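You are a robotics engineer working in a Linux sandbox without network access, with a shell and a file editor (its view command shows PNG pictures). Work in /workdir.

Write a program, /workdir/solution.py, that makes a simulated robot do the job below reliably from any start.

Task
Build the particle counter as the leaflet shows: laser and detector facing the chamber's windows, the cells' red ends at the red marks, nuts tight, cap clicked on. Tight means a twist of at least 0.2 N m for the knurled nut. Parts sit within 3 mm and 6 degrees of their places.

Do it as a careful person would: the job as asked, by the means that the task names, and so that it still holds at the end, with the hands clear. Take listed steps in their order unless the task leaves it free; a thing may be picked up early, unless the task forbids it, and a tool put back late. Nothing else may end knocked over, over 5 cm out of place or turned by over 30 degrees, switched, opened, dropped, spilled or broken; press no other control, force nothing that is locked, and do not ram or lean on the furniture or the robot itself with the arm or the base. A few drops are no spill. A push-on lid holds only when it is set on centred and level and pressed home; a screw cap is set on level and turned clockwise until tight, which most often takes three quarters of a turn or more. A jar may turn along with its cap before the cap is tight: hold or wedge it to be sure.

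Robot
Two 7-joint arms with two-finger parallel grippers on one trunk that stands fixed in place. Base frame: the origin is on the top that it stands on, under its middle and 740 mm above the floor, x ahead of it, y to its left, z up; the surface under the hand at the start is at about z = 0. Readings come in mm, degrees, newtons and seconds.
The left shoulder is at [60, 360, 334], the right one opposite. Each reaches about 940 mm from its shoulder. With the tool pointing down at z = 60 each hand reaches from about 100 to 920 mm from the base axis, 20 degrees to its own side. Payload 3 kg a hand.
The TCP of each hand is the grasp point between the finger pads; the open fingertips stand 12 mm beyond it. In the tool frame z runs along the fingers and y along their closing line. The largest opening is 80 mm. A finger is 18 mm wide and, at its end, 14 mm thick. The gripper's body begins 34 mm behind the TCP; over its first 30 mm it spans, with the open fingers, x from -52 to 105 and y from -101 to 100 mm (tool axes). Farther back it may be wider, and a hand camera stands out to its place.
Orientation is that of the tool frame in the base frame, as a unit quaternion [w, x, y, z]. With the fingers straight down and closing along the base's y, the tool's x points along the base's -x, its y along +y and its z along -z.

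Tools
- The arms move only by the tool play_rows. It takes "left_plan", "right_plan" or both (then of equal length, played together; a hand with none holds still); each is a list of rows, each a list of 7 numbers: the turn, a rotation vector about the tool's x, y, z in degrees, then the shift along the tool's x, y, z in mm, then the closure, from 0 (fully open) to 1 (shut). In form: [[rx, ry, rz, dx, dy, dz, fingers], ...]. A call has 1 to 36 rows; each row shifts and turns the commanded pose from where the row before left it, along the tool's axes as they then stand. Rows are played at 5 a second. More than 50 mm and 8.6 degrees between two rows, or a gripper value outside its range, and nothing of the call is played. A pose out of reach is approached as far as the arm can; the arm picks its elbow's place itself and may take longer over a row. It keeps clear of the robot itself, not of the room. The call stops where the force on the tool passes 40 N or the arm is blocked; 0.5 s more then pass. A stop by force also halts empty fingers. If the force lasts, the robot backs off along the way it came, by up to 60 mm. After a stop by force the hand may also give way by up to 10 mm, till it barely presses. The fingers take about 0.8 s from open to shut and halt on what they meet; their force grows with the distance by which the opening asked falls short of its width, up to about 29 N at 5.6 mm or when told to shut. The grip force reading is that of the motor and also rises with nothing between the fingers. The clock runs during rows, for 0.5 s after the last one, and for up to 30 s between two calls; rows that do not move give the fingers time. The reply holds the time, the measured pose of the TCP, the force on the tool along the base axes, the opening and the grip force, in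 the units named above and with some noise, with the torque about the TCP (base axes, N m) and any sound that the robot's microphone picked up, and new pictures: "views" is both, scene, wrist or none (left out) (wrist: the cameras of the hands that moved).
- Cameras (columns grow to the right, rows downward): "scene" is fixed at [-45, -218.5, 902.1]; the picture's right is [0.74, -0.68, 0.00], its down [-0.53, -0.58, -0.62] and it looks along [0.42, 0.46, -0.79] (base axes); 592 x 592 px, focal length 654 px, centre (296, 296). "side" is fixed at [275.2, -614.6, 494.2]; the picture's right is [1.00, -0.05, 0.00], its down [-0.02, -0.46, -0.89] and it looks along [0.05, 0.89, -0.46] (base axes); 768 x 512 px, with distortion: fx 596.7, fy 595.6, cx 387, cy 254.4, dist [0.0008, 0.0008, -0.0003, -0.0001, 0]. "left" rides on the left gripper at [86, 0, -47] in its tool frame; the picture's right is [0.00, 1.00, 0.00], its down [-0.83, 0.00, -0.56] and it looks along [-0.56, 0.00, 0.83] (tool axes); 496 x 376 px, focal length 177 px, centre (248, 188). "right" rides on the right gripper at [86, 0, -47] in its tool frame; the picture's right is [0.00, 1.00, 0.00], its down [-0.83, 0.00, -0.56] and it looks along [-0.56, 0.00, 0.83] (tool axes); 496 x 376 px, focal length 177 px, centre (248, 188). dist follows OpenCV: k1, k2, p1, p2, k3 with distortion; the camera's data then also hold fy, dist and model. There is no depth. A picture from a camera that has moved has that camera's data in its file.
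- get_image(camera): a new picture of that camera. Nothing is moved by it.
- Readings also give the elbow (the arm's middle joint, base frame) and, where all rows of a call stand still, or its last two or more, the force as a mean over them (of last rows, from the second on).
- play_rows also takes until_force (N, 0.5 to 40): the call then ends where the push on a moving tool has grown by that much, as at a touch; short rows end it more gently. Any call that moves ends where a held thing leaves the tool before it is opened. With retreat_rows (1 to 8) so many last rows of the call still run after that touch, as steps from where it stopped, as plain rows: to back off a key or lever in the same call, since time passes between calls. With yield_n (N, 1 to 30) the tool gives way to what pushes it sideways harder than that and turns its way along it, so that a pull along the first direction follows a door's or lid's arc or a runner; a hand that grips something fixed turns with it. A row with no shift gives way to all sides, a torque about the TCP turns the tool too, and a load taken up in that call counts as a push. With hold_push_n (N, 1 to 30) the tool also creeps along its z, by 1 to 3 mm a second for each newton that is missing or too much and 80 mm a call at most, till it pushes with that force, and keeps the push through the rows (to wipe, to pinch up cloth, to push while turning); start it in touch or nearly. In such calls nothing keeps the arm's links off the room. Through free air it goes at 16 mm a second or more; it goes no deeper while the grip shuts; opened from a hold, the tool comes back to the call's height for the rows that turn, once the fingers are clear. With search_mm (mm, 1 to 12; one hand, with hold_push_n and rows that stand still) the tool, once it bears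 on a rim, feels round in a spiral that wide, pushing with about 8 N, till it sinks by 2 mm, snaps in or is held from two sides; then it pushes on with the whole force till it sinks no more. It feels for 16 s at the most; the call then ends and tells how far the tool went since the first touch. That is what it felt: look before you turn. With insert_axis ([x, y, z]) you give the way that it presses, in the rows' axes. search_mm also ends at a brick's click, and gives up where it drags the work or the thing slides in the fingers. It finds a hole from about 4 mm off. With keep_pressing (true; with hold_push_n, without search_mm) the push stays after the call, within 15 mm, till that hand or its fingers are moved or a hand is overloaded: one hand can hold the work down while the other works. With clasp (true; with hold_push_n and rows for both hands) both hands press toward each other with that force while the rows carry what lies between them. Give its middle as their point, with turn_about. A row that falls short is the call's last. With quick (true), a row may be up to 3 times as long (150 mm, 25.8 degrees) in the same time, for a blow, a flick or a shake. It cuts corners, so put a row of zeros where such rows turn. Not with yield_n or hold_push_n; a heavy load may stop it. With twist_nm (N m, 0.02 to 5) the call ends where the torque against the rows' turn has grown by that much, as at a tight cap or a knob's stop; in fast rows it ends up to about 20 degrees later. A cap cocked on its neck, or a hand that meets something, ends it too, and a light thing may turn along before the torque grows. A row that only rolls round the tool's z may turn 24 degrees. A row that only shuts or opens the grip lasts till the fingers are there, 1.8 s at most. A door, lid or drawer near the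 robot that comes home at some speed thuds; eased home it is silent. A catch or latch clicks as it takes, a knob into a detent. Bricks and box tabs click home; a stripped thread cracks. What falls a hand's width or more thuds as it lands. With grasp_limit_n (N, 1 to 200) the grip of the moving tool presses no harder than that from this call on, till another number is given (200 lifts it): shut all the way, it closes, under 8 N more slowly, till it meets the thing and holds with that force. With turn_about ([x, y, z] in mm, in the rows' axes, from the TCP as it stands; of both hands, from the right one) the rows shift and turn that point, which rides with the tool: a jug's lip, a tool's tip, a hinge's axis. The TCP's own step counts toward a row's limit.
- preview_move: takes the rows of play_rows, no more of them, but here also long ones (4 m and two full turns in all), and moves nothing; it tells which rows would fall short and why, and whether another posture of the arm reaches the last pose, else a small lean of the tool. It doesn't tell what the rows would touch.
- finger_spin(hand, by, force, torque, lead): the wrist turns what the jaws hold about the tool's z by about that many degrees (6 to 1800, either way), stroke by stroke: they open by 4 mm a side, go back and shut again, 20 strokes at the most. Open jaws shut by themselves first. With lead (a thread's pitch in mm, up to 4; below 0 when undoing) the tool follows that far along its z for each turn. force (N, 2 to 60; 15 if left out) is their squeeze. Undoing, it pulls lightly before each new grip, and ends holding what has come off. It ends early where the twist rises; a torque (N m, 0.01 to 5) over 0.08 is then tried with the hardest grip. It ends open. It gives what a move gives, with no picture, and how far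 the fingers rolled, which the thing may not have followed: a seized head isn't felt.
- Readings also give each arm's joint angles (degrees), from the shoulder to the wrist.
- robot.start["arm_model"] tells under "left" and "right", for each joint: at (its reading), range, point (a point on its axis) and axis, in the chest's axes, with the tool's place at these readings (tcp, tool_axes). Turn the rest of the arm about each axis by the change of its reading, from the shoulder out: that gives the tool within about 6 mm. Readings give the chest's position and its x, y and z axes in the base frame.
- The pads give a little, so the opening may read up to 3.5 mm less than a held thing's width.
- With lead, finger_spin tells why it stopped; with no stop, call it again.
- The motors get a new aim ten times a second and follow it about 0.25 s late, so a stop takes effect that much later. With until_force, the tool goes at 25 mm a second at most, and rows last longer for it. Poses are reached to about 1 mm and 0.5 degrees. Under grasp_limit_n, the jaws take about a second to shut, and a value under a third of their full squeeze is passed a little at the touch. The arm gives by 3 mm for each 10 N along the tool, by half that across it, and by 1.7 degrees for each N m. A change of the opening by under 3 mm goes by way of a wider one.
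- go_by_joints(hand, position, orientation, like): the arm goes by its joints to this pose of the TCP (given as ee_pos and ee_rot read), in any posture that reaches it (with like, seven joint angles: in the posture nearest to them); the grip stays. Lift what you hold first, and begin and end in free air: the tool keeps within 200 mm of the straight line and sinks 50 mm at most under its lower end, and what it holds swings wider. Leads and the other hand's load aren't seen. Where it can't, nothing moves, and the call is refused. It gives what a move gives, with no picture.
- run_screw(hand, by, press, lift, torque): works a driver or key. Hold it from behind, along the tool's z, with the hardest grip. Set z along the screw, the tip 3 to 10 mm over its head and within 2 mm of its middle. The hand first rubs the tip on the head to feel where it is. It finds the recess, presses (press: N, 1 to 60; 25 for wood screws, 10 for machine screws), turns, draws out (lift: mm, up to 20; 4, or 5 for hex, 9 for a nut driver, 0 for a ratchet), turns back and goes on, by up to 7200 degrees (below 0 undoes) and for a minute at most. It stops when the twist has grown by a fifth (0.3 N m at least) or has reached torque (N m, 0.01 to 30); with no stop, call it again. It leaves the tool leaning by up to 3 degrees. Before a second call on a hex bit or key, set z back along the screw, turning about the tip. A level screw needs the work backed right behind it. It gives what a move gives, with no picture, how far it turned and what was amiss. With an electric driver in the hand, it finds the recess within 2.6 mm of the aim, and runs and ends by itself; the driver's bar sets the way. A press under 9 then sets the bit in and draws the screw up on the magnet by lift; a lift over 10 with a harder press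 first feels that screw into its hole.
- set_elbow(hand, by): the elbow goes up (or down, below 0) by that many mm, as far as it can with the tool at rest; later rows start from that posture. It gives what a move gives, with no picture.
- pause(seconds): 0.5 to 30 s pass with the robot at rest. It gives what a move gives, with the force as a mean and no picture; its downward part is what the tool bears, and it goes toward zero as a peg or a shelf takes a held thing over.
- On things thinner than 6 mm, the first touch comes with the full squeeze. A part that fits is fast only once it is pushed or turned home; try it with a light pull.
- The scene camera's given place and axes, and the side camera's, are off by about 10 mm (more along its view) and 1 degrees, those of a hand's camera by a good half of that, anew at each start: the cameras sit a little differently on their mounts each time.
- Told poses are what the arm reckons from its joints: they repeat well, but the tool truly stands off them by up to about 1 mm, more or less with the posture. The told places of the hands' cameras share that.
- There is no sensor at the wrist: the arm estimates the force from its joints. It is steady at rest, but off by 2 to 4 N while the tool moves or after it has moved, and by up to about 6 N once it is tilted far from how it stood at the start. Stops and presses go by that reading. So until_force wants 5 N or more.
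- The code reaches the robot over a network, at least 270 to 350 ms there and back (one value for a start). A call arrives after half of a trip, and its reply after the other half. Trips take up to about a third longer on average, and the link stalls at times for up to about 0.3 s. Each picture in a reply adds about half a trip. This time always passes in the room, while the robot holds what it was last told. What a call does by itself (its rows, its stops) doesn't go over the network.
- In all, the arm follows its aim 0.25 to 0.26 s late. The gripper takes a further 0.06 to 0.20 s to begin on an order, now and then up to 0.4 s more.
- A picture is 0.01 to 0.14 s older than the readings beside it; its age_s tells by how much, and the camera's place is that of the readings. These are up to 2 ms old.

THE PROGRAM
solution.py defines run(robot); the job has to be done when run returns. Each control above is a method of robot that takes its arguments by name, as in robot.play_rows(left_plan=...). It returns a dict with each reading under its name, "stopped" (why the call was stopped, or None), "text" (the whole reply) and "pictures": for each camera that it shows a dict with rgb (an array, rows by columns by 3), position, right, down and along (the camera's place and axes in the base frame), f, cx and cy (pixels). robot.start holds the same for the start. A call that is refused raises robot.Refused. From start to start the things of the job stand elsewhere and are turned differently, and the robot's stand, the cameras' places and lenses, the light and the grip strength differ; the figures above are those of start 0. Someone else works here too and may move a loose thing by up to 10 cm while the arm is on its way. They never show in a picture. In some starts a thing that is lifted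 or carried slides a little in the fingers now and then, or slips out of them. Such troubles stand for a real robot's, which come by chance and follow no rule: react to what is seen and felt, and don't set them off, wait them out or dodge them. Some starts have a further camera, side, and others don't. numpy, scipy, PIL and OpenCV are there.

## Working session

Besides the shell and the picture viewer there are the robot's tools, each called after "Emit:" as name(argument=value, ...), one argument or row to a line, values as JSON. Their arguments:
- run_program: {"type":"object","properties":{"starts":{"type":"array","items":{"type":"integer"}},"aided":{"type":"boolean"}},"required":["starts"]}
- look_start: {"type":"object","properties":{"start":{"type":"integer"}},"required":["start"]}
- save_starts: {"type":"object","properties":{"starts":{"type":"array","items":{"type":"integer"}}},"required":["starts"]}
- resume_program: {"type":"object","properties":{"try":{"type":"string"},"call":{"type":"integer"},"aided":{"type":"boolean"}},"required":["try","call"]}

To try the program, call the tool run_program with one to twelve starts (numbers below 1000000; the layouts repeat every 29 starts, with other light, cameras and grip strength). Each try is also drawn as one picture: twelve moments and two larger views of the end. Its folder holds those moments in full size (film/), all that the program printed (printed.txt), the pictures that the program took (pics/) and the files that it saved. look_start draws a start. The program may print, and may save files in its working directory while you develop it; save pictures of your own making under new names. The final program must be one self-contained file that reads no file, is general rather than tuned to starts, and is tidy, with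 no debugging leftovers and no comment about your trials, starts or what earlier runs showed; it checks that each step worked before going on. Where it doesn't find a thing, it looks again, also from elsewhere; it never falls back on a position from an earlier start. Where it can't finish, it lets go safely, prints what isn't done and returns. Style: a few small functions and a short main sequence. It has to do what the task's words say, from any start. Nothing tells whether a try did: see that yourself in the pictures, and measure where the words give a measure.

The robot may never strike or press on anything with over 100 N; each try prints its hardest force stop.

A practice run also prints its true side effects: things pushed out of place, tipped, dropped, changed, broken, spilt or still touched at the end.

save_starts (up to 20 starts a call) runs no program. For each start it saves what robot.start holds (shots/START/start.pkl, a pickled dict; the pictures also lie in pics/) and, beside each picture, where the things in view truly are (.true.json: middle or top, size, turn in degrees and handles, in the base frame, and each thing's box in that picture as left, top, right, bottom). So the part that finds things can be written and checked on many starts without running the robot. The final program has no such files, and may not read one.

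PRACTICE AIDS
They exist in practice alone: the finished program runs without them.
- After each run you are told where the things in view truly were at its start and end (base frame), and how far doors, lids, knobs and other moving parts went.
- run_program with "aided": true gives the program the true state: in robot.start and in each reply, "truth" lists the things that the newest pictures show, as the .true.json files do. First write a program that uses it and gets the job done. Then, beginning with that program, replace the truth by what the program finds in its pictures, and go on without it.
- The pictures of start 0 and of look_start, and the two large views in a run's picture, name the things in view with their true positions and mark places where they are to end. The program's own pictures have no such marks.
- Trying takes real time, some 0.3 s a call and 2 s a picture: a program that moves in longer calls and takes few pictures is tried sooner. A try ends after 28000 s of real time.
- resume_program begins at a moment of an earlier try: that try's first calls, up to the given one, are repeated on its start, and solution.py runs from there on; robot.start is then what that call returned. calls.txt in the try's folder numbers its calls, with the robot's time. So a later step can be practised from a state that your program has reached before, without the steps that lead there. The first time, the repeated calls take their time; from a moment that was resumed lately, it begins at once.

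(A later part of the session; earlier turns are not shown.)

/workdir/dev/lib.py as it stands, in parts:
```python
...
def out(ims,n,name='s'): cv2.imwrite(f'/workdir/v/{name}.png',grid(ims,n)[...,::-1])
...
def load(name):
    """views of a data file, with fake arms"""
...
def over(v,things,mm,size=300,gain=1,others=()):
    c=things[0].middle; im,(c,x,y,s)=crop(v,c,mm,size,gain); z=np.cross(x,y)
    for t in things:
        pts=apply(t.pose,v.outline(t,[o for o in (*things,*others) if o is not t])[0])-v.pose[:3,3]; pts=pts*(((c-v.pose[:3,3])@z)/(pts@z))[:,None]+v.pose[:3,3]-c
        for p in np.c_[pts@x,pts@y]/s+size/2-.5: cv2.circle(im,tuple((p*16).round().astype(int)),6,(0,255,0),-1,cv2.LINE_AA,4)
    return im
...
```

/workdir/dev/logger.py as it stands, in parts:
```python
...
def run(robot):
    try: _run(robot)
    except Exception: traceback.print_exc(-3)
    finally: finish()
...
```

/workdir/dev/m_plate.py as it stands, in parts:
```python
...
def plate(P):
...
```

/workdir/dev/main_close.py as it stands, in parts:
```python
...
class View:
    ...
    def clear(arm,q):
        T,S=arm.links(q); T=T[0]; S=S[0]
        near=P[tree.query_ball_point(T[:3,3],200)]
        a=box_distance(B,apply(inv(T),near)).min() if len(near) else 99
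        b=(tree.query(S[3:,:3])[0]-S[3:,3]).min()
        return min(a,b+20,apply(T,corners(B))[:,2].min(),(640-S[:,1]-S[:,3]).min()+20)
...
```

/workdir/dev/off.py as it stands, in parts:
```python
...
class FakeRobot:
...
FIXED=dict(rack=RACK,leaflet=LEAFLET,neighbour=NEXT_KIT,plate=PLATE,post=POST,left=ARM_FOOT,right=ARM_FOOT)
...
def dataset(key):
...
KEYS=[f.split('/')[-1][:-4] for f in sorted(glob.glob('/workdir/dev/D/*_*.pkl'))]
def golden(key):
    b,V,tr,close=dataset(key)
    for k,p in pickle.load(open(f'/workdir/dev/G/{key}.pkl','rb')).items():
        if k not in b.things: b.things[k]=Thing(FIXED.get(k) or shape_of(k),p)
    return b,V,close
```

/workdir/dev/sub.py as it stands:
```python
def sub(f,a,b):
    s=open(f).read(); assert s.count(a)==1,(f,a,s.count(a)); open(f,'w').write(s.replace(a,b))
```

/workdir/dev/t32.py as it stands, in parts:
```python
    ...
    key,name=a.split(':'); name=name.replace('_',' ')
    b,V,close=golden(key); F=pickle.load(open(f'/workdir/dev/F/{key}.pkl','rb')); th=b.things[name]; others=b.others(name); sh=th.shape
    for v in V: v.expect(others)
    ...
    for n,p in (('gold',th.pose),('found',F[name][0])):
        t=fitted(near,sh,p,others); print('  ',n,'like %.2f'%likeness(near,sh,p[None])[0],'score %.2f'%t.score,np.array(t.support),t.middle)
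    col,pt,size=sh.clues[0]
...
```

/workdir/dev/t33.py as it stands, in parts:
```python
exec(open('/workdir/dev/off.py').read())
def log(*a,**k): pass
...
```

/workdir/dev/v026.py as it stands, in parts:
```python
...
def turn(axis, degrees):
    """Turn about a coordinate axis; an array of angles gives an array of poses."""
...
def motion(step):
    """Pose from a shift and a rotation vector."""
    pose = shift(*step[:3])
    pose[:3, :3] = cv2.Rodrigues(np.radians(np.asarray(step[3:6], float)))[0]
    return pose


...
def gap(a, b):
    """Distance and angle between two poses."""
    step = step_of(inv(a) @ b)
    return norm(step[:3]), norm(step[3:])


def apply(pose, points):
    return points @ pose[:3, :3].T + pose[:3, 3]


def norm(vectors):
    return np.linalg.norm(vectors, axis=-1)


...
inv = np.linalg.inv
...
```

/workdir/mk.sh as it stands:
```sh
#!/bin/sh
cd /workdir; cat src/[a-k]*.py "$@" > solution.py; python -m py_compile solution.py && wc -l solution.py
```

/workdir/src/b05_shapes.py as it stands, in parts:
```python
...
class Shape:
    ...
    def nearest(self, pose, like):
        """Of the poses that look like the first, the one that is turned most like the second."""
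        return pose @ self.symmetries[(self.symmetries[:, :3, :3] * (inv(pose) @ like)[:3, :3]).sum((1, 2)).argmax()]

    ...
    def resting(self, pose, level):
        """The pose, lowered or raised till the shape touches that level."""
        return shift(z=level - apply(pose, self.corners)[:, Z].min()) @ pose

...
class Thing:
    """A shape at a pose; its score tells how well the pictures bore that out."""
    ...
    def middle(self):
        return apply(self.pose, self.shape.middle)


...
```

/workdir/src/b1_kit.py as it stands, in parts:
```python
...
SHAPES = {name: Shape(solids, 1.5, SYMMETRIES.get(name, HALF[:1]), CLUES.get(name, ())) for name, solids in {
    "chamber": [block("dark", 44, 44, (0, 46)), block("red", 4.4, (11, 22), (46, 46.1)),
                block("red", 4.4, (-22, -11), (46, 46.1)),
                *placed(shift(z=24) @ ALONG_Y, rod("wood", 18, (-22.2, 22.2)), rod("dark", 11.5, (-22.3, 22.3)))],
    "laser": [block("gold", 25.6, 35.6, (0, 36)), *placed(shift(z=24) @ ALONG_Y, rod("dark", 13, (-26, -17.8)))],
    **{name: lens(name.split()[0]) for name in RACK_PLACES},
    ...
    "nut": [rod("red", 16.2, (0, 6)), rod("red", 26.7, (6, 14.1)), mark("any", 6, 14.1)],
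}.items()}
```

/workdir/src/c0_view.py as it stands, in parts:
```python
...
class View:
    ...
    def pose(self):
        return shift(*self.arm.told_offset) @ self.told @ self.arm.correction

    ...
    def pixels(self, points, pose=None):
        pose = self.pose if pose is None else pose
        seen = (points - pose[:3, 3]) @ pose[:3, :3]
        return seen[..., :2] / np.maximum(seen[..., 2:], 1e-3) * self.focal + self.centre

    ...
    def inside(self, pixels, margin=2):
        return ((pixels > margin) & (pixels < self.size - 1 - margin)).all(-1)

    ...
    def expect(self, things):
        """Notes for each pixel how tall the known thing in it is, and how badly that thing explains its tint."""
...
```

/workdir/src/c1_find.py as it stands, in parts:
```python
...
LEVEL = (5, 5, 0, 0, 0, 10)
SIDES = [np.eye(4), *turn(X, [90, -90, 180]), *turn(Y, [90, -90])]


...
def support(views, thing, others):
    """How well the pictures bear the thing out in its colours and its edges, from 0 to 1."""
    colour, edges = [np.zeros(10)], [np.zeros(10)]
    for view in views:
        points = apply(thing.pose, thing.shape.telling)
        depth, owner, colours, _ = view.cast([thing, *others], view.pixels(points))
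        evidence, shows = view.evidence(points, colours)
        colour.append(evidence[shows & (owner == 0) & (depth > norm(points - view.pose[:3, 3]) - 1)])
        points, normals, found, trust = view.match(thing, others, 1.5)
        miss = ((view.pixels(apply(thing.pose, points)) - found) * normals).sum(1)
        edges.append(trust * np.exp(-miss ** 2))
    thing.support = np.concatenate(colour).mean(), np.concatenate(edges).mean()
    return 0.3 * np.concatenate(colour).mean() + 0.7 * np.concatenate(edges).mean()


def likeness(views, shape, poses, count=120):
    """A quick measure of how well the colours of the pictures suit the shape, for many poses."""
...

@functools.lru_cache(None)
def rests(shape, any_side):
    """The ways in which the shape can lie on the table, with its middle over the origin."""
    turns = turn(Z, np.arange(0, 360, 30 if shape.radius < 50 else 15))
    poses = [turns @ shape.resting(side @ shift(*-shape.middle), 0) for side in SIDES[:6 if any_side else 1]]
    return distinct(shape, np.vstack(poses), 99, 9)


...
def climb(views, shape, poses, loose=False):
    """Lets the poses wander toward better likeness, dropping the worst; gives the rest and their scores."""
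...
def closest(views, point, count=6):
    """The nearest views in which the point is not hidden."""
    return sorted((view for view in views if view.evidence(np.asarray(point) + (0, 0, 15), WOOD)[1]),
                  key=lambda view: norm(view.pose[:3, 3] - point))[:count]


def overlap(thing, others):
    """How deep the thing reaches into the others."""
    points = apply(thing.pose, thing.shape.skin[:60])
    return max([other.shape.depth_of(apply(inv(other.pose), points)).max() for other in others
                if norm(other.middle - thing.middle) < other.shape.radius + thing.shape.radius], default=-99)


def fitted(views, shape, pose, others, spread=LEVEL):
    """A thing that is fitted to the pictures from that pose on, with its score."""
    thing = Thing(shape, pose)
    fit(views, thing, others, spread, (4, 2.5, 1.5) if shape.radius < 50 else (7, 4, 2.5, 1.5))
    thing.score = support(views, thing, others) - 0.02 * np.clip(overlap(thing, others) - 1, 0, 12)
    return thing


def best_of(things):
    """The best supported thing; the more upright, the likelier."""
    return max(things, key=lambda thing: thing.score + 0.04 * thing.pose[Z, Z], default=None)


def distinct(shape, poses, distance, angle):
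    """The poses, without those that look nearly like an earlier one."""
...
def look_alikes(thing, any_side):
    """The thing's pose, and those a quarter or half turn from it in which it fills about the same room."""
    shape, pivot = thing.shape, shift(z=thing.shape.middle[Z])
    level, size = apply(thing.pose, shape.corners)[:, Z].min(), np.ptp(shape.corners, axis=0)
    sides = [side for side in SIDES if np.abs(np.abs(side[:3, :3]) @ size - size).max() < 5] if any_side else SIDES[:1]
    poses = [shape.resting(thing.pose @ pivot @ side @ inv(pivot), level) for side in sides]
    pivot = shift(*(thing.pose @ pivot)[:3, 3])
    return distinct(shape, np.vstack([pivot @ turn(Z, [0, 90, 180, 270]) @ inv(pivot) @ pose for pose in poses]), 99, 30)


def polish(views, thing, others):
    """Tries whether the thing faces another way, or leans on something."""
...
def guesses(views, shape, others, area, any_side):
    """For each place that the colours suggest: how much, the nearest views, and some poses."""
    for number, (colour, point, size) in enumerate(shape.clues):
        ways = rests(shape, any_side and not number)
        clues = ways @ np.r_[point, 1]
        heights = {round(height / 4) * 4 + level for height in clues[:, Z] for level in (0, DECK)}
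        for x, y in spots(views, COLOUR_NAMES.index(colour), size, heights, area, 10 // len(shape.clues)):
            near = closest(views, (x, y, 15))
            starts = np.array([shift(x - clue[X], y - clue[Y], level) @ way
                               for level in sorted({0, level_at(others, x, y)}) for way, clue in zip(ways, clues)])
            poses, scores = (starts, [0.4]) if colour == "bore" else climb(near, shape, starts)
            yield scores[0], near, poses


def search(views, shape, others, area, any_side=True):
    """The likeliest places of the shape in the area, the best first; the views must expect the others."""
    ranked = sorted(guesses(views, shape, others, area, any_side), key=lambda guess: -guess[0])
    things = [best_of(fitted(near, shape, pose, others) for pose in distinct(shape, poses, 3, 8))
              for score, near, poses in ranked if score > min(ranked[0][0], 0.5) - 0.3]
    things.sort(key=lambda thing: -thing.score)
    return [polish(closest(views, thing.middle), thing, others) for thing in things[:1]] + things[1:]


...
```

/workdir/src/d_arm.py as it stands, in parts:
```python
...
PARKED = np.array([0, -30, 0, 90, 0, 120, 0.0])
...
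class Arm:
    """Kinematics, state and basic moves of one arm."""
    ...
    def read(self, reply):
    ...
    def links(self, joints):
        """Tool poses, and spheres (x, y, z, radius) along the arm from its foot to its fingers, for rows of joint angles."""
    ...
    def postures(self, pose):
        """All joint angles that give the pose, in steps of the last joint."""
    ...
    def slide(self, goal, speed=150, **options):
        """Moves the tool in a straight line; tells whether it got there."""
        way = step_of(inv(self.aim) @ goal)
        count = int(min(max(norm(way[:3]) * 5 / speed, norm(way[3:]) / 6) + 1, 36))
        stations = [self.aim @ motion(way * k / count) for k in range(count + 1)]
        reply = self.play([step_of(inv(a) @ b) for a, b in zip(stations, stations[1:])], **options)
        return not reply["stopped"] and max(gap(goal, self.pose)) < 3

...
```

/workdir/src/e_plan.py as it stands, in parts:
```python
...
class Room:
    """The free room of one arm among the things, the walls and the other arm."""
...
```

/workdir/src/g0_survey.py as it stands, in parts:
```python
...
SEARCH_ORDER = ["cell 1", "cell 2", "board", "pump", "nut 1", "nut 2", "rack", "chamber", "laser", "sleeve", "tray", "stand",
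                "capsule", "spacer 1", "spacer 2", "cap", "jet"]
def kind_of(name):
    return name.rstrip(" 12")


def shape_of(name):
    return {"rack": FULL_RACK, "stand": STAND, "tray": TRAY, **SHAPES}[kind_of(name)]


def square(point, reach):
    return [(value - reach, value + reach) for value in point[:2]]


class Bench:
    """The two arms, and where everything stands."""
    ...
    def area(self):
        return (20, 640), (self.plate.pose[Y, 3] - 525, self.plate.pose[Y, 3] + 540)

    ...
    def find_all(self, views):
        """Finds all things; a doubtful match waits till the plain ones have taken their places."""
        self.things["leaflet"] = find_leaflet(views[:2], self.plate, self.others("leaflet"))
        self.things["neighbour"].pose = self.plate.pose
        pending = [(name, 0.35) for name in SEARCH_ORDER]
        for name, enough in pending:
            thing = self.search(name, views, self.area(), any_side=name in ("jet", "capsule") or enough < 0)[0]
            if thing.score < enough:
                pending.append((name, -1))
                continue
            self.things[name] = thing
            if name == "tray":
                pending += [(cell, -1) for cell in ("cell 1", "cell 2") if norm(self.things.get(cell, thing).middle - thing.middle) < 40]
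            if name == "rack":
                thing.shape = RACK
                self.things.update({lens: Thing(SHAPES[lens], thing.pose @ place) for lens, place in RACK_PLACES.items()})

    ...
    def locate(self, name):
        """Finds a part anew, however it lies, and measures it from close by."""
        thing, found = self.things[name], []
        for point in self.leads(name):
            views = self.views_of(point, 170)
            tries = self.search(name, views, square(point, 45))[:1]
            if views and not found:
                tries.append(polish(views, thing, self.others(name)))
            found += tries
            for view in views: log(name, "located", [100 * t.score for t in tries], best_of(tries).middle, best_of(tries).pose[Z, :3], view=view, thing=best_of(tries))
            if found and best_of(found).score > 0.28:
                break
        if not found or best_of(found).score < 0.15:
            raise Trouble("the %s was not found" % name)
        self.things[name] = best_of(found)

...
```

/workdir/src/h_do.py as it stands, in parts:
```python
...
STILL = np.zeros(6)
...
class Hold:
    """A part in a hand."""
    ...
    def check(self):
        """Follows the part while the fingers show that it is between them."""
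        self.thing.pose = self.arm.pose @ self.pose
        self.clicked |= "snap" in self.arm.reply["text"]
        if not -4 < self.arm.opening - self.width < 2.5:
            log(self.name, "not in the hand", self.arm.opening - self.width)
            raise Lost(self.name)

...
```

```bash
cd /workdir && cat > dev/t34.py <<'E'
"""guesses for a thing, with the others as found"""
exec(open('/workdir/dev/off.py').read())
ims=[]
for a in sys.argv[1:]:
    key,name=a.split(':'); name=name.replace('_',' ')
    b,V,close=golden(key); F=pickle.load(open(f'/workdir/dev/F/{key}.pkl','rb')); th=b.things[name]; sh=shape_of(name)
    for k in SEARCH_ORDER[SEARCH_ORDER.index(name)+1:]: b.things.pop(k,0)
    others=b.others(name)
    for v in V: v.expect(others)
    near=closest(V,th.middle); t=fitted(near,sh,th.pose,others); print(a,'views',[int(norm(v.pose[:3,3]-th.middle)) for v in near],'like %.2f'%likeness(near,sh,th.pose[None])[0],'score %.2f'%t.score,np.array(t.support),t.middle)
    print('   ',' '.join('%d:%.0f/%.0f'%(norm(apply(p[0],sh.middle)-th.middle),100*s,100*fitted(n,sh,p[0],others).score) for s,n,p in guesses(V,sh,others,b.area(),name in('jet','capsule'))))
    for v in near[:3]: ims.append(over(v,[t],t.shape.radius*2.4+40,300,1.2,others))
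out(ims,6)
E
rm -f v/s.png; python dev/t34.py 10_10:chamber 21_21:capsule 01_59:jet 07_7:jet 01_30:jet 02_2:jet
```

```text
10_10:chamber views [273, 315, 324, 447] like 0.32 score 0.47 [0.32 0.54] [206.88 405.92  23.05]
    1:39/47 386:-51/-24 545:29/33 398:-39/-16 504:-45/-23 503:-40/-23 570:-67/-23 515:53/12 334:-52/-18 502:-39/-22
21_21:capsule views [115, 117, 137, 158, 181, 200] like 0.08 score 0.36 [0.09 0.48] [381.16 263.01  35.5 ]
    106:-6/-9 252:-4/-7 343:51/16 0:9/35 248:6/-5 0:10/35 382:0/-5 329:0/-24 379:0/-4 320:-55/-24
01_59:jet views [164, 193, 193, 197, 204, 216] like 0.08 score 0.26 [0.15 0.3 ] [366.85 132.29  28.05]
    277:31/-16 238:22/-20 366:69/23 403:64/33 84:18/8 8:40/8 211:40/-16 494:40/-14 583:40/-24 391:40/8
07_7:jet views [177, 177, 187, 187, 199, 207] like 0.13 score 0.25 [0.21 0.27] [337.71  24.22  28.05]
    277:35/-20 474:80/29 231:18/-20 332:16/6 502:77/29 8:40/8 428:40/-16 600:40/-20 513:40/-24 476:40/5
01_30:jet views [166, 188, 195, 209, 214, 231] like 0.10 score 0.24 [0.15 0.28] [367.02 132.51  28.05]
    234:24/-20 278:29/-20 602:47/6 270:17/-5 266:25/18 8:40/7 571:40/-24 211:40/-17 585:40/-24 452:40/8
02_2:jet views [268, 271, 282, 303, 335, 378] like 0.39 score 0.40 [0.44 0.38] [275.77 372.3   20.05]
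    2:63/44 202:16/-24 257:18/16 154:3/1 487:11/3 127:40/11 1:40/41 151:40/-20 116:40/-6 60:40/-24
```

View /workdir/v/s.png

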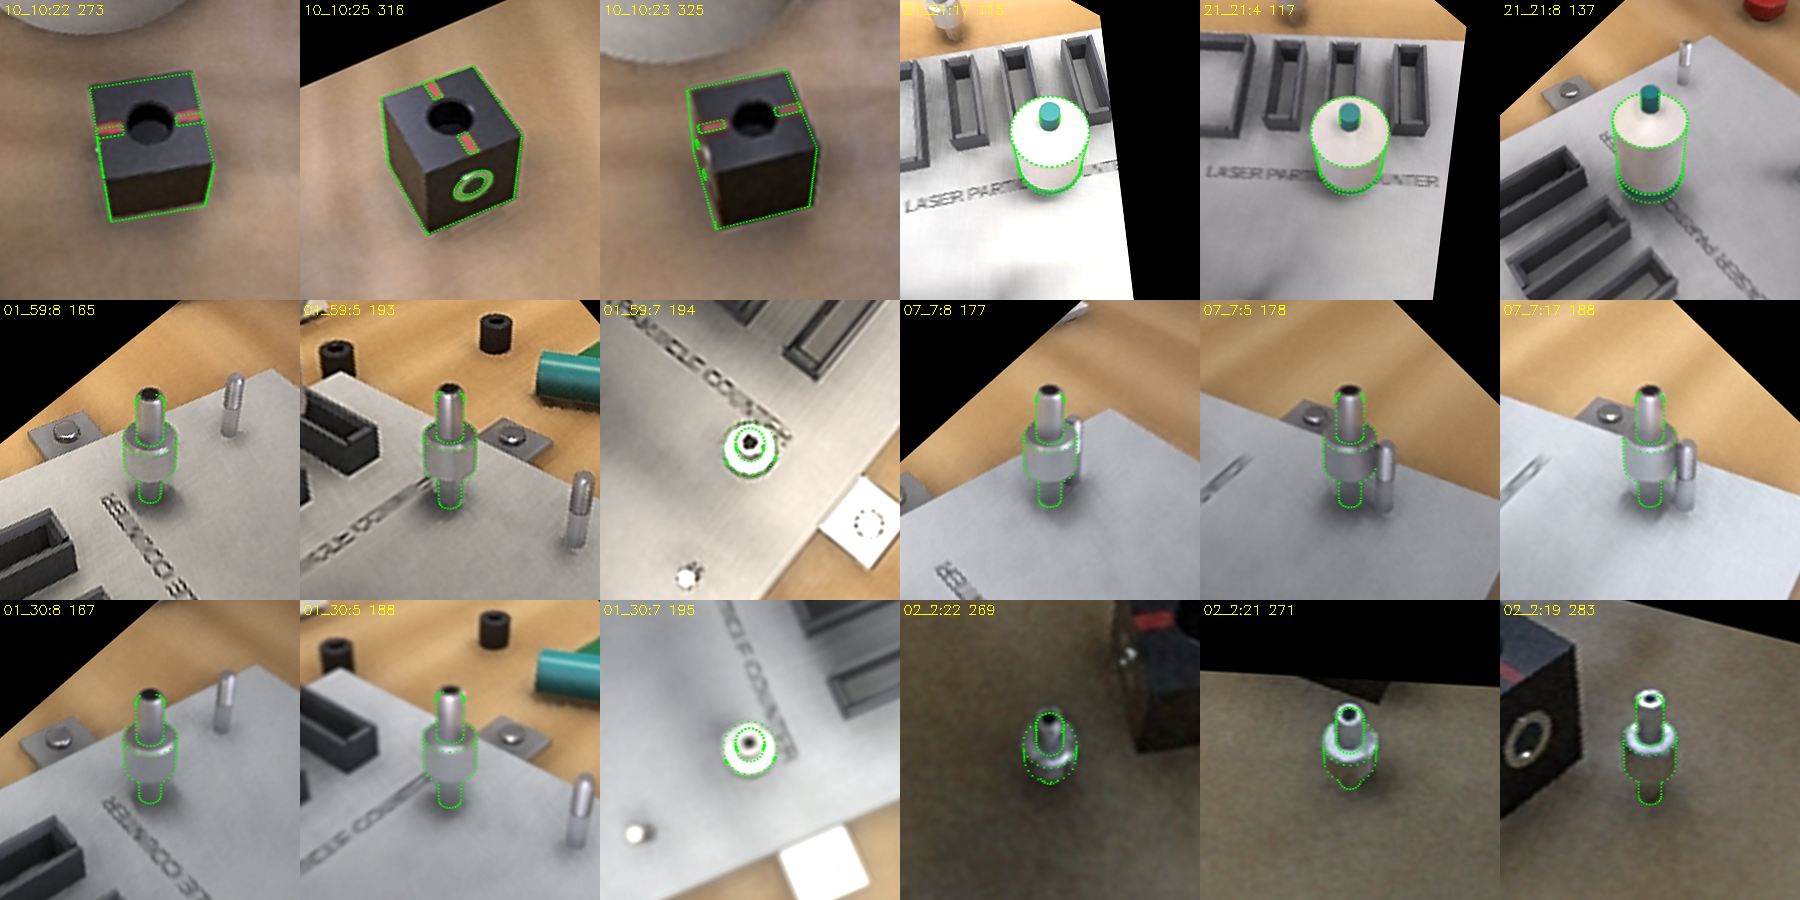

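```bash
cd /workdir && python - <<'E'
s=open('dev/t34.py').read()
s=s.replace("    for k in SEARCH_ORDER[","    b.things.update({k:Thing(b.things[k].shape,p) for k,(p,_) in F.items() if k in b.things and k!=name})\n    for k in SEARCH_ORDER[")
s=s.replace("100*fitted(n,sh,p[0],others).score) for s,n,p in guesses(V,sh,others,b.area(),name in('jet','capsule'))))","100*t.score) for s,p,t in R))").replace("    print('   ',","    R=[(s,p,best_of(fitted(n,sh,q,others) for q in p)) for s,n,p in guesses(V,sh,others,b.area(),name in('jet','capsule'))]\n    print('   ',").replace("apply(p[0],sh.middle)-th","t.middle-th")
s=s.replace("    for v in near[:3]: ims.append(over(v,[t],t.shape.radius*2.4+40,300,1.2,others))","""    for t in sorted([r[2] for r in R if norm(r[2].middle-th.middle)>10],key=lambda t:-t.score)[:2]:
        print('    false',t.middle-b.plate.pose[:3,3],t.score,np.array(t.support))
        for v in closest(V,t.middle)[:3]: ims.append(over(v,[t],t.shape.radius*2.4+80,300,1.2,others))""")
open('dev/t34.py','w').write(s)
E
rm -f v/s.png; python dev/t34.py 10_10:chamber 01_59:jet 07_7:jet
```

```text
10_10:chamber views [273, 315, 324, 447] like 0.32 score 0.47 [0.32 0.54] [206.88 405.92  23.05]
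    0:39/48 387:-51/-24 532:29/49 388:-41/-15 490:-45/-18 496:-40/-17 578:-67/-23 511:53/13 332:-52/-15 502:-39/-15
    false [-335.74  -77.67   23.05] 0.4905985045593585 [0.47 0.5 ]
    false [368.38 576.88  23.05] 0.12739505307097332 [0.31 0.05]
01_59:jet views [164, 193, 193, 197, 204, 216] like 0.08 score 0.26 [0.15 0.3 ] [366.85 132.29  28.05]
    275:31/-16 235:22/-20 385:69/29 401:63/28 82:18/8 0:40/25 211:40/-16 493:40/-14 583:40/-24 391:40/8
    false [-246.66  181.02    7.8 ] 0.292412307253353 [0.84 0.06]
    false [194.68 230.31   7.8 ] 0.2822759805871611 [0.44 0.31]
07_7:jet views [177, 177, 187, 187, 199, 207] like 0.13 score 0.25 [0.21 0.27] [337.71  24.22  28.05]
    274:35/-20 240:18/-8 338:16/8 421:80/28 499:77/29 0:40/25 428:40/-16 599:40/-20 513:40/-24 479:40/5
    false [-271.02  313.33    7.8 ] 0.289810040083174 [0.83 0.06]
    false [-169.74  272.14    7.8 ] 0.27976563408284355 [0.81 0.05]
```

View /workdir/v/s.png

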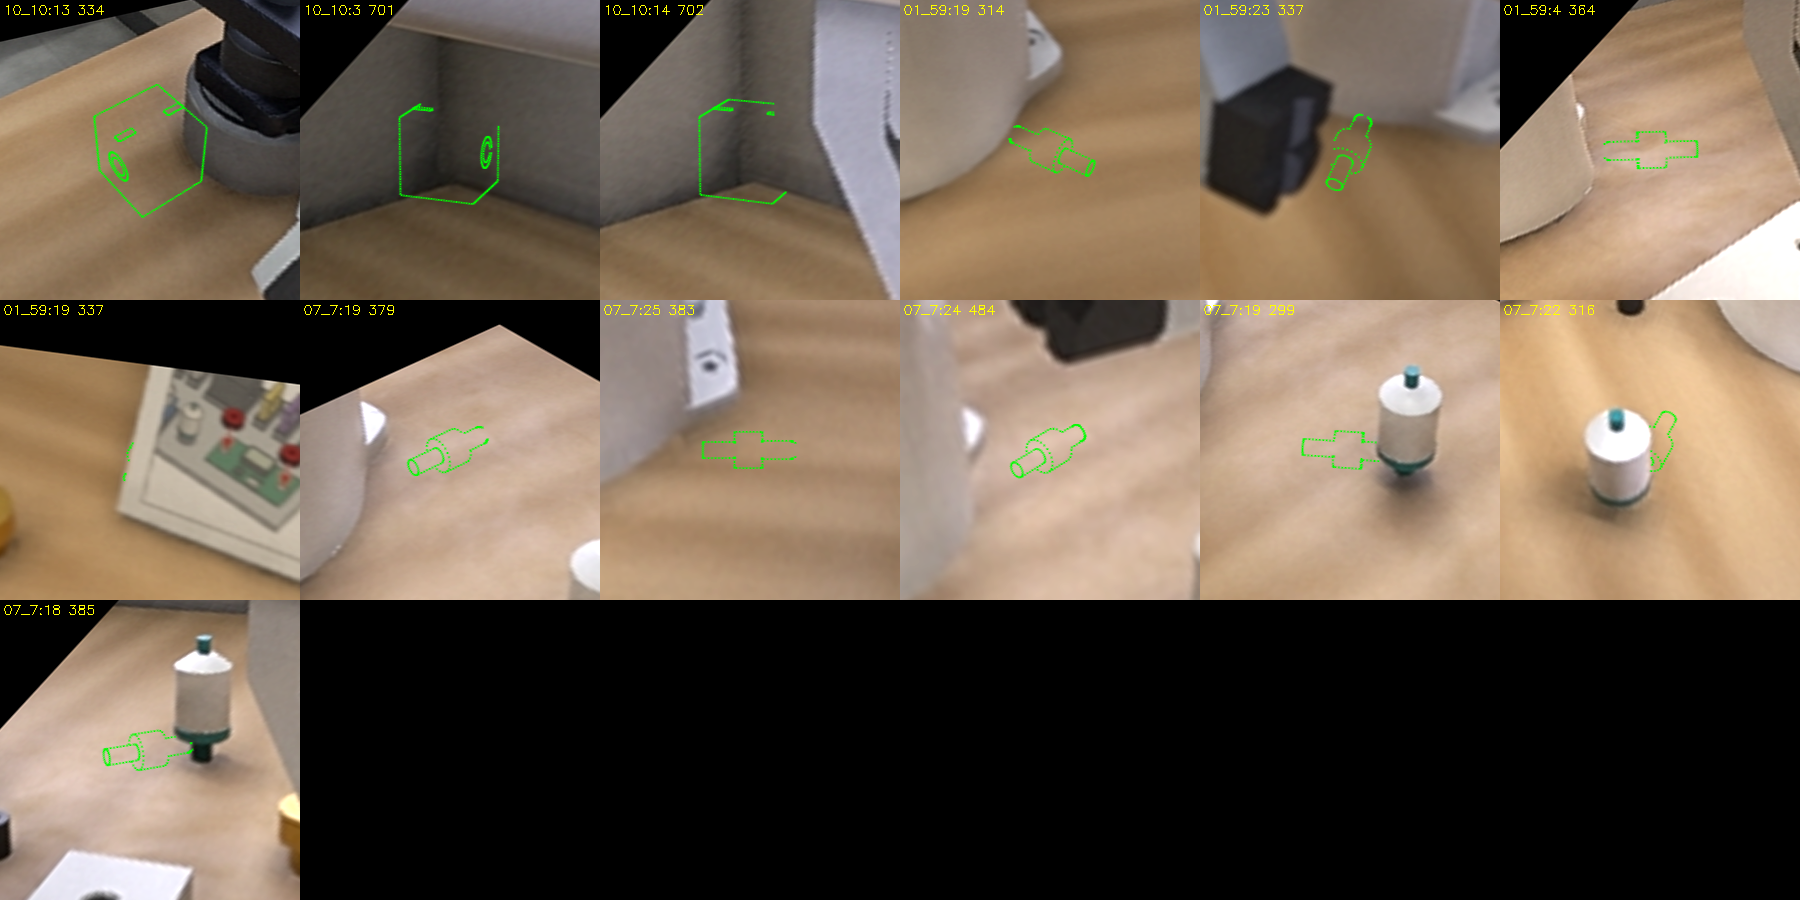

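```bash
cd /workdir && python - <<'E'
exec(open('dev/sub.py').read())
f='src/c1_find.py'
sub(f,'''    thing.support = np.concatenate(colour).mean(), np.concatenate(edges).mean()
    return 0.3 * np.concatenate(colour).mean() + 0.7 * np.concatenate(edges).mean()
''','''    colour, edges = np.concatenate(colour), np.concatenate(edges)
    thing.support = colour.mean(), edges.mean()
    return (0.3 * min(colour.mean(), 1.5 * edges.mean()) + 0.7 * edges.mean()) * min(len(colour) / (35 * len(views) + 25), 1)
''')
sub(f,'''            poses, scores = (starts, [0.4]) if colour == "bore" else climb(near, shape, starts)
            yield scores[0], near, poses
''','''            poses, scores = (starts, [0]) if colour == "bore" else climb(near, shape, starts)
            yield max(scores[0], 0.3 if number else -1), poses
''')
sub(f,'''    """For each place that the colours suggest: how much, the nearest views, and some poses."""''','''    """For each place that the colours suggest: how strongly, and some poses."""''')
sub(f,'''            near = closest(views, (x, y, 15))
''','')
sub(f,'climb(near, shape, starts)','climb(closest(views, (x, y, 15)), shape, starts)')
sub(f,'''    things = [best_of(fitted(near, shape, pose, others) for pose in distinct(shape, poses, 3, 8))
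              for score, near, poses in ranked if score > min(ranked[0][0], 0.5) - 0.3]
''','''    things = [best_of(fitted(closest(views, apply(pose, shape.middle)), shape, pose, others)
                      for pose in distinct(shape, poses, 3, 8))
              for score, poses in ranked if score > min(ranked[0][0], 0.45) - 0.3]
''')
sub(f,'''SIDES = [np.eye(4), *turn(X, [90, -90, 180]), *turn(Y, [90, -90])]
''','')
sub(f,'''for side in SIDES[:6 if any_side else 1]]''','''for side in sides(shape, any_side)]''')
sub(f,'''    sides = [side for side in SIDES if np.abs(np.abs(side[:3, :3]) @ size - size).max() < 5] if any_side else SIDES[:1]
    poses = [shape.resting(thing.pose @ pivot @ side @ inv(pivot), level) for side in sides]
''','''    poses = [shape.resting(thing.pose @ pivot @ side @ inv(pivot), level) for side in sides(shape, any_side)
             if np.abs(np.abs(side[:3, :3]) @ size - size).max() < 5]
''')
sub(f,'''@functools.lru_cache(None)
def rests(''','''def sides(shape, any_side):
    """Turns that put the shape on its foot, its sides or its top; the jet and the capsule can't stand on their tips."""
    count = 5 if shape in (SHAPES["jet"], SHAPES["capsule"]) else 6
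    return [np.eye(4), *turn(X, [90, -90]), *turn(Y, [90, -90, 180])][:count if any_side else 1]


@functools.lru_cache(None)
def rests(''')
s=open('dev/t34.py').read()
s=s.replace("R=[(s,p,best_of(fitted(n,sh,q,others) for q in p)) for s,n,p in","R=[(s,p,best_of(fitted(closest(V,apply(q,sh.middle)),sh,q,others) for q in p)) for s,p in"); open('dev/t34.py','w').write(s)
E
./mk.sh dev/logger.py; (python dev/t27.py > v/t27.txt 2>&1 &) ; sleep 570; cat v/t27.txt
```

```text
1803 solution.py
00_29 54s jet 33
01_1 53s jet 26
01_30 56s jet 24
01_59 57s cham 34 | jet 26
02_2 62s caps 32
02_31 65s caps 32 | jet 32
03_3 54s 
03_32 56s jet 34
04_33 58s jet 32
05_34 57s jet 26
05_5 61s jet 30
06_35 54s 
06_6 51s 
07_36 56s jet 27
07_7 56s jet 25
08_8 51s 
09_9 58s tray 34
10_10 51s cham 47 !e3 a0
11_11 53s jet 28
12_12 55s jet 30
```

```bash
cd /workdir && cat > dev/t35.py <<'E'
"""close views: scores of true and of absent things"""
exec(open('/workdir/dev/off.py').read())
def log(*a,**k): pass
from multiprocessing import Pool
def one(key):
    b,V,tr,close=dataset(key); F=pickle.load(open(f'/workdir/dev/F/{key}.pkl','rb')); txt=[]; false=[]
    for k,(p,s) in F.items():
        if k not in b.things: b.things[k]=Thing(FIXED.get(k) or shape_of(k),p)
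    for name,W in close.items():
        th=b.things[name]
        if not W or not all(v.inside(v.pixels(th.middle),40) for v in W): continue
        r=b.search(name,W,square(th.middle,45)); t=r[0] if r else None; p=polish(W,th,b.others(name))
        one=[polish([v],p,b.others(name)).score for v in W]
        txt.append('%s %d: %.0f(%.0f) %.0f[%s]'%(name[:4],len(W),100*t.score if t else -99,norm(t.middle-p.middle) if t else 0,100*p.score,' '.join('%.0f'%(100*s) for s in one)))
        for other in('jet','capsule','spacer 1','chamber','cap'):
            if kind_of(other)!=kind_of(name) and norm(b.things[other].middle-th.middle)>130:
                r=b.search(other,W,square(th.middle,60))
                if r and r[0].score>.12: false.append('%s %.0f'%(other[:4],100*r[0].score))
    return key+' '+' | '.join(txt)+'  FALSE '+' '.join(false)
with Pool(2) as p:
    for l in p.imap(one,KEYS): print(l,flush=True)
E
sleep 400; tail -n 16 v/t27.txt
```

```text
11_11 53s jet 28
12_12 55s jet 30
13_13 52s 
14_14 57s spac2 65 !e1 a14 | jet 30
15_44 62s jet 27
16_16 59s jet 31
17_17 62s caps 32
18_18 53s 
19_48 60s jet 34
20_49 65s caps 33 | jet 33
21_21 58s 
22_22 64s jet 27
23_23 63s jet 33
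24_53 63s jet 32
25_25 59s jet 33
26_55 59s jet 34
```

```bash
cd /workdir; tail -n 3 v/t27.txt; timeout 560 python dev/t35.py > v/t35.txt 2>&1; cut -c1-260 v/t35.txt
```

```text
26_55 59s jet 34
27_27 62s caps 31 | jet 32
28_28 60s jet 34
multiprocessing.pool.RemoteTraceback: 
"""
Traceback (most recent call last):
  File "/workdir/dev/t35.py", line 10, in one
    th=b.things[name]
       ~~~~~~~~^^^^^^
KeyError: 'scattering chamber'
"""

The above exception was the direct cause of the following exception:

Traceback (most recent call last):
  File "/workdir/dev/t35.py", line 21, in <module>
    for l in p.imap(one,KEYS): print(l,flush=True)
             ~~~~~~^^^^^^^^^^
KeyError: 'scattering chamber'
```

```bash
cd /workdir && cat dev/main_data.py && python - <<'E'
s=open('dev/t35.py').read()
s=s.replace("        th=b.things[name]\n","        name={v:k for k,v in TN.items()}.get(name,name)\n        if name not in b.things: continue\n        th=b.things[name]\n")
open('dev/t35.py','w').write(s)
E
timeout 560 python dev/t35.py > v/t35.txt 2>&1; cut -c1-260 v/t35.txt
```

```text
def run(robot):
    try:
        b=Bench(robot); views=b.overview()
        for arm in b.arms[::-1]: views+=b.calibrate(arm)+b.sweep(arm)
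        b.things["leaflet"]=find_leaflet(views[:2],b.plate,b.others("leaflet")); b.things["neighbour"].pose=b.plate.pose
        n=len(views); del views; save_state(b,'found.pkl'); tr={}
        for T in [robot.start['truth']]+_TRUTH:
            for t in T or []: tr[t['name'],tuple(t['centre'])]=t
        close={}
        for k,(name,c) in enumerate(tr):
            if name.startswith('im '): continue
            b.things['x%d'%k]=Thing(SHAPES['chamber'],shift(c[0],c[1],max(c[2]-15,0)))
        for (name,c),t in tr.items():
            if name in('sample jet','scattering chamber') or name=='exhaust capsule' and (c[2]>30 or t['tilt']):
                close[name]=[v.number for v in b.views_of(np.array(c,float),170)]
        pickle.dump(dict(n=n,truth=list(tr.values()),close=close,each=_TRUTH),open('data.pkl','wb')); print(n,close)
    except Exception: traceback.print_exc(-3)
    finally: finish()
00_29 cham 3: 66(0) 66[55 71 76] | jet 3: 27(0) 27[27 29 28]  FALSE 
01_1   FALSE 
01_30 cham 2: 59(0) 59[67 49] | jet 3: 22(0) 22[25 23 17]  FALSE 
01_59 cham 3: 57(0) 58[54 56 61] | jet 3: 19(0) 19[23 18 16]  FALSE 
02_2   FALSE 
02_31 cham 2: 51(0) 51[38 65] | jet 3: 28(0) 29[31 30 21] | caps 3: 26(0) 26[27 32 20]  FALSE 
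03_3   FALSE 
03_32 cham 3: 58(0) 58[60 64 48] | jet 3: 36(0) 36[36 27 38]  FALSE jet 17
04_33 cham 3: 58(0) 58[62 40 73] | jet 3: 28(0) 28[29 30 26]  FALSE spac 20
05_34 cham 3: 77(0) 77[76 76 76] | jet 3: 35(0) 35[38 34 30]  FALSE 
05_5   FALSE 
06_35 cham 3: 57(0) 57[76 31 62] | jet 3: 34(0) 34[31 35 30] | caps 3: 32(0) 32[37 34 30]  FALSE spac 13
06_6   FALSE 
07_36 cham 3: 63(0) 63[62 64 62] | jet 3: 33(0) 33[33 35 27]  FALSE 
07_7   FALSE 
08_8   FALSE 
09_9   FALSE 
10_10   FALSE 
11_11   FALSE 
12_12   FALSE 
13_13   FALSE 
14_14   FALSE 
15_44 cham 3: 45(0) 46[7 41 48] | jet 3: 26(0) 26[28 24 22]  FALSE spac 18
16_16   FALSE 
17_17   FALSE 
18_18   FALSE 
19_48 cham 3: 62(0) 62[81 59 79] | jet 3: 34(0) 35[39 34 29] | caps 3: 57(0) 57[62 60 48]  FALSE spac 13 spac 20
20_49 cham 3: 45(0) 45[51 39 45] | jet 3: 37(0) 37[32 35 38] | caps 3: 22(0) 22[24 26 15]  FALSE jet 15
21_21   FALSE 
22_22   FALSE 
23_23   FALSE 
24_53 cham 3: 61(0) 59[7 52 72] | jet 3: 36(0) 36[40 35 29]  FALSE jet 15
25_25   FALSE 
26_55 cham 4: 53(0) 54[55 47 57 59] | jet 3: 33(0) 36[44 35 21]  FALSE 
27_27   FALSE 
28_28   FALSE 
```

```bash
cd /workdir && python - <<'E'
exec(open('dev/sub.py').read())
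f='src/c1_find.py'
sub(f,'''    thing.score = support(views, thing, others) - 0.02 * np.clip(overlap(thing, others) - 1, 0, 12)
''','''    thing.score = support(views, thing, others) / (0.65 if shape in SLENDER else 1)
    thing.score -= 0.02 * np.clip(overlap(thing, others) - 1, 0, 12)
''')
sub(f,'''; the jet and the capsule can't stand on their tips."""
    count = 5 if shape in (SHAPES["jet"], SHAPES["capsule"]) else 6
    return [np.eye(4), *turn(X, [90, -90]), *turn(Y, [90, -90, 180])][:count if any_side else 1]''','''."""
    return [np.eye(4), *turn(X, [90, -90]), *turn(Y, [90, -90, 180])][:6 - (shape in SLENDER) if any_side else 1]''')
sub('src/b1_kit.py','''}.items()}
''','''}.items()}
SLENDER = SHAPES["jet"], SHAPES["capsule"]  # These have faint edges, fall over easily and can't stand on their tops.
''')
sub('src/g0_survey.py','any_side=name in ("jet", "capsule") or enough < 0','shape_of(name) in SLENDER or enough < 0')
sub('src/g0_survey.py','best_of(found).score > 0.28','best_of(found).score > 0.3')
sub('src/g0_survey.py','best_of(found).score < 0.15','best_of(found).score < 0.2')
E
cp dev/F/*.pkl /tmp/ && python - <<'E'
import pickle,glob
for f in glob.glob('/workdir/dev/F/*.pkl'):
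    pickle.dump({k:p for k,(p,s) in pickle.load(open(f,'rb')).items()},open(f.replace('/F/','/G/'),'wb'))
E
cat > dev/dry.py <<'E'
"""dry run of the planner on the found poses"""
exec(open('/workdir/dev/off.py').read())
from multiprocessing import Pool
EV=[]; ST=dict(width=80,swings=0)
def log(*a,**k):
    if a[1]=='plan':
        if sum(a[3:])>11: EV.append('%s %s %.0f+%.0f+%.0f'%(a[0],a[2][0],*a[3:]))
    elif a[1] in('no plan','TROUBLE'): EV.append(' '.join(map(str,a)).upper())
    elif a[1]=='turn': EV.append('turn %s %d %.0f'%(a[2][0],a[3],a[4]))
def heard(a): return ''
def swing(s,joints,pose): s.joints=joints; s.pose=s.aim=pose; ST['swings']+=1
def play(s,rows,**o):
    for r in rows: s.aim=s.aim@motion(r)
    s.reply=dict(stopped=None,text='snap')
    if max(gap(s.aim,s.pose))>.01:
        J=s.postures(s.aim)
        if not len(J): EV.append('UNREACHED'); s.aim=s.pose; return s.reply
        k=np.abs(J-s.joints).max(1).argmin()
        if np.abs(J[k]-s.joints).max()>60: EV.append('JUMP')
        s.joints=J[k]
    s.pose=s.aim; s.opening=ST['width'] if s.closure==1 else 80*(1-s.closure); return s.reply
def picture(s,opening=None):
    s.closure=s.closure if opening is None else float(1-opening/80); s.play([STILL]); return 1
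Arm.swing,Arm.play,Arm.picture=swing,play,picture
FakeRobot.Refused=type('R',(Exception,),{})
def confirm(*a): pass
def as_seen(b,v,p): return p
def strokes(*a): return True
def thread_left(*a): return 0
_hi=Hold.__init__
def hi(s,b,n,p): _hi(s,b,n,p); ST['width']=s.width
Hold.__init__=hi; Hold.look=lambda s:1
def lower(s,goal): s.arm.slide(goal@inv(s.pose)); s.check(); return 0
Hold.lower=lower; Bench.locate=lambda s,n:None
_sd=Hold.set_down
def sd(s,c): _sd(s,c); EV.append('ASIDE %s %s%s'%(s.name,(s.thing.middle[:2]).round().astype(int).tolist(),'' if s.thing.pose[2,2]>.9 else ' lying'))
Hold.set_down=sd
_tr=Room.travel
def tr(s,*a):
    try: _tr(s,*a)
    except NoWay: EV.append('NOROUTE'); raise
Room.travel=tr
def world(key):
    b,V,close=golden(key)
    for a in b.arms: a.pose=a.aim=a.links(PARKED)[0][0]; a.reply=dict(stopped=None,text='')
    return b
def job(b):
    global Bench
    B=Bench; b.survey=lambda:None; Bench=lambda r:b
    try: run(b.arms[0].robot)
    except Exception: import traceback; EV.append(traceback.format_exc(-2))
    finally: Bench=B
def print_(s): EV.append(s)
def one(key):
    global print
    EV.clear(); ST['swings']=0; t0=time.process_time(); print=print_; job(world(key))
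    return '%s %.0fs %d: '%(key,time.process_time()-t0,ST['swings'])+' | '.join(EV)
LAYOUTS=list({k[:2]:k for k in KEYS}.values())
if __name__=='__main__':
    with Pool(2) as p:
        for l in p.imap(one,[k for k in LAYOUTS if len(sys.argv)<2 or k[:2] in sys.argv]): sys.stdout.write(l+'\n'); sys.stdout.flush()
E
(python dev/dry.py > v/dry.txt 2>&1 &); sleep 420; cut -c1-600 v/dry.txt
```

```text
00_29 35s 73: ASIDE jet [450, 25] | turn r 28 7 | turn r 66 3
01_59 33s 72: ASIDE jet [230, 105] | NOROUTE | turn r 28 7 | turn r 66 3
02_31 18s 67: ASIDE capsule [230, 25] | turn l 28 7 | turn l 66 3
03_32 32s 77: CELL 2 NO PLAN | ASIDE cell 2 [230, -75] lying | turn r 28 7 | turn r 66 3
04_33 37s 84: ASIDE jet [230, 345] | CELL 1 NO PLAN | ASIDE cell 1 [290, -75] lying | cell 2 l 4+7+8 | spacer 2 l 1+11+2 | turn r 28 7 | turn r 66 3
05_5 16s 61: cell 1 l 1+6+7 | cell 2 l 4+7+3 | turn l 28 7 | turn l 66 3
06_6 18s 67: ASIDE capsule [550, 166] | turn l 28 7 | turn l 66 3
07_7 31s 76: ASIDE jet [430, -95] | spacer 1 l 3+12+3 | PUMP NO PLAN | ASIDE pump [430, -95] | turn r 28 7 | turn r 66 3
08_8 37s 85: cell 2 r 1+8+4 | CAPSULE NO PLAN | CAPSULE NO PLAN | CAPSULE NO PLAN | CAPSULE NO PLAN | CAPSULE NO PLAN | ASIDE capsule [230, 325] lying | PUMP NO PLAN | ASIDE pump [230, 305] | turn l 28 7 | turn l 66 3
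09_9 26s 70: CELL 1 NO PLAN | ASIDE cell 1 [250, -374] lying | turn r 28 8 | turn l 66 3
10_10 15s 70: ASIDE jet [410, 235] | turn l 28 7 | turn l 66 3
11_11 34s 76: chamber l 0+9+3 | NOROUTE | chamber l 0+11+2 | CELL 1 NO PLAN | ASIDE cell 1 [230, -95] lying | PUMP NO PLAN | ASIDE pump [550, -35] | turn r 28 7 | turn r 66 3
12_12 15s 65: ASIDE jet [230, 195] | turn l 28 7 | turn l 66 3
13_13 194s 30: JET NO PLAN | JET NO PLAN | JET NO PLAN | JET NO PLAN | JET NO PLAN | JET TROUBLE TROUBLE THE JET CANNOT BE GRIPPED | JET NO PLAN | JET NO PLAN | JET NO PLAN | JET NO PLAN | JET NO PLAN | JET TROUBLE TROUBLE THE JET CANNOT BE GRIPPED | JET NO PLAN | JET NO PLAN | JET NO PLAN | JET NO PLAN | JET NO PLAN | JET TROUBLE TROUBLE THE JET CANNOT BE GRIPPED | JET NO PLAN | JET NO PLAN | JET NO PLAN | JET NO PLAN | JET NO PLAN | JET TROUBLE TROUBLE THE JET CANNOT BE GRIPPED | JET NO PLAN | JET NO PLAN | JET NO PLAN | JET NO PLAN | JET NO PLAN | JET TROUBLE TROUBLE THE JET CANNOT BE GRIPP
14_14 19s 67: turn l 28 7 | turn l 66 3
```

```bash
cd /workdir && sleep 200; tail -n +16 v/dry.txt | cut -c1-500; cat > dev/t36.py <<'E'
exec(open('/workdir/dev/off.py').read())
ims=[]
for a in sys.argv[1:]:
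    key,name=a.split(':'); name=name.replace('_',' ')
    b,V,close=golden(key); th=b.things[name]; print(a,th.middle-b.plate.pose[:3,3],th.middle,th.pose[:3,2],'near',[(k,int(norm(t.middle-th.middle))) for k,t in b.things.items() if 0<norm(t.middle-th.middle)<100])
    for v in nearest(V,th.middle,3): ims.append(over(v,[th],170,400,1.2,b.others(name)))
out(ims,3)
E
rm -f v/s.png; python dev/t36.py 13_13:jet 08_8:capsule 28_28:capsule
```

```text
15_44 286s 58: ASIDE jet [230, 25] | BOARD NO PLAN | BOARD NO PLAN | BOARD NO PLAN | BOARD NO PLAN | BOARD NO PLAN | BOARD NO PLAN | BOARD NO PLAN | BOARD TROUBLE TROUBLE THE BOARD CANNOT BE GRIPPED | BOARD NO PLAN | BOARD NO PLAN | BOARD NO PLAN | BOARD NO PLAN | BOARD NO PLAN | BOARD NO PLAN | BOARD NO PLAN | BOARD TROUBLE TROUBLE THE BOARD CANNOT BE GRIPPED | BOARD NO PLAN | BOARD NO PLAN | BOARD NO PLAN | BOARD NO PLAN | BOARD NO PLAN | BOARD NO PLAN | BOARD NO PLAN | BOARD TROUBLE TROUBLE T
16_16 21s 80: ASIDE jet [230, -55] | ASIDE capsule [490, 305] | NOROUTE | turn l 28 7 | turn l 66 3
17_17 292s 69: ASIDE jet [450, -275] | ASIDE capsule [470, -415] | NOROUTE | BOARD NO PLAN | BOARD NO PLAN | BOARD NO PLAN | BOARD NO PLAN | BOARD NO PLAN | BOARD NO PLAN | BOARD NO PLAN | BOARD TROUBLE TROUBLE THE BOARD CANNOT BE GRIPPED | BOARD NO PLAN | BOARD NO PLAN | BOARD NO PLAN | BOARD NO PLAN | BOARD NO PLAN | BOARD NO PLAN | BOARD NO PLAN | BOARD TROUBLE TROUBLE THE BOARD CANNOT BE GRIPPED | BOARD NO PLAN | BOARD NO PLAN | BOARD NO PLAN | BOARD NO PLAN | BOARD NO PLAN | BOARD NO PLAN |
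18_18 156s 37: chamber l 0+10+3 | NOROUTE | CHAMBER NO PLAN | chamber l 1+8+12 | NOROUTE | ASIDE chamber [450, 525] | WHITE LENS NO PLAN | WHITE LENS NO PLAN | WHITE LENS NO PLAN | WHITE LENS NO PLAN | WHITE LENS NO PLAN | WHITE LENS NO PLAN | WHITE LENS NO PLAN | PURPLE LENS NO PLAN | PURPLE LENS NO PLAN | PURPLE LENS NO PLAN | PURPLE LENS NO PLAN | PURPLE LENS NO PLAN | PURPLE LENS NO PLAN | red lens l 0+12+3 | ASIDE red lens [330, 505] | WHITE LENS NO PLAN | WHITE LENS NO PLAN | WHITE LENS NO
19_48 19s 63: ASIDE capsule [450, 305] | turn l 28 7 | turn l 66 3
20_49 36s 75: ASIDE capsule [230, -115] | NOROUTE | NOROUTE | CELL 1 NO PLAN | ASIDE cell 1 [230, -435] lying | cell 1 r 4+8+0 | turn l 28 7 | turn l 66 3
13_13:jet [118.46 -22.24   7.8 ] [489.46 -21.97   7.8 ] [ 1.   -0.01  0.  ] near []
08_8:capsule [-130.22  349.48   12.5 ] [240.22 399.27  12.5 ] [ 0.94  0.33 -0.  ] near []
28_28:capsule [ 64.55 -26.49  35.04] [435.45 -76.66  35.04] [ 0.23 -0.24  0.94] near [('plate', 71)]
```

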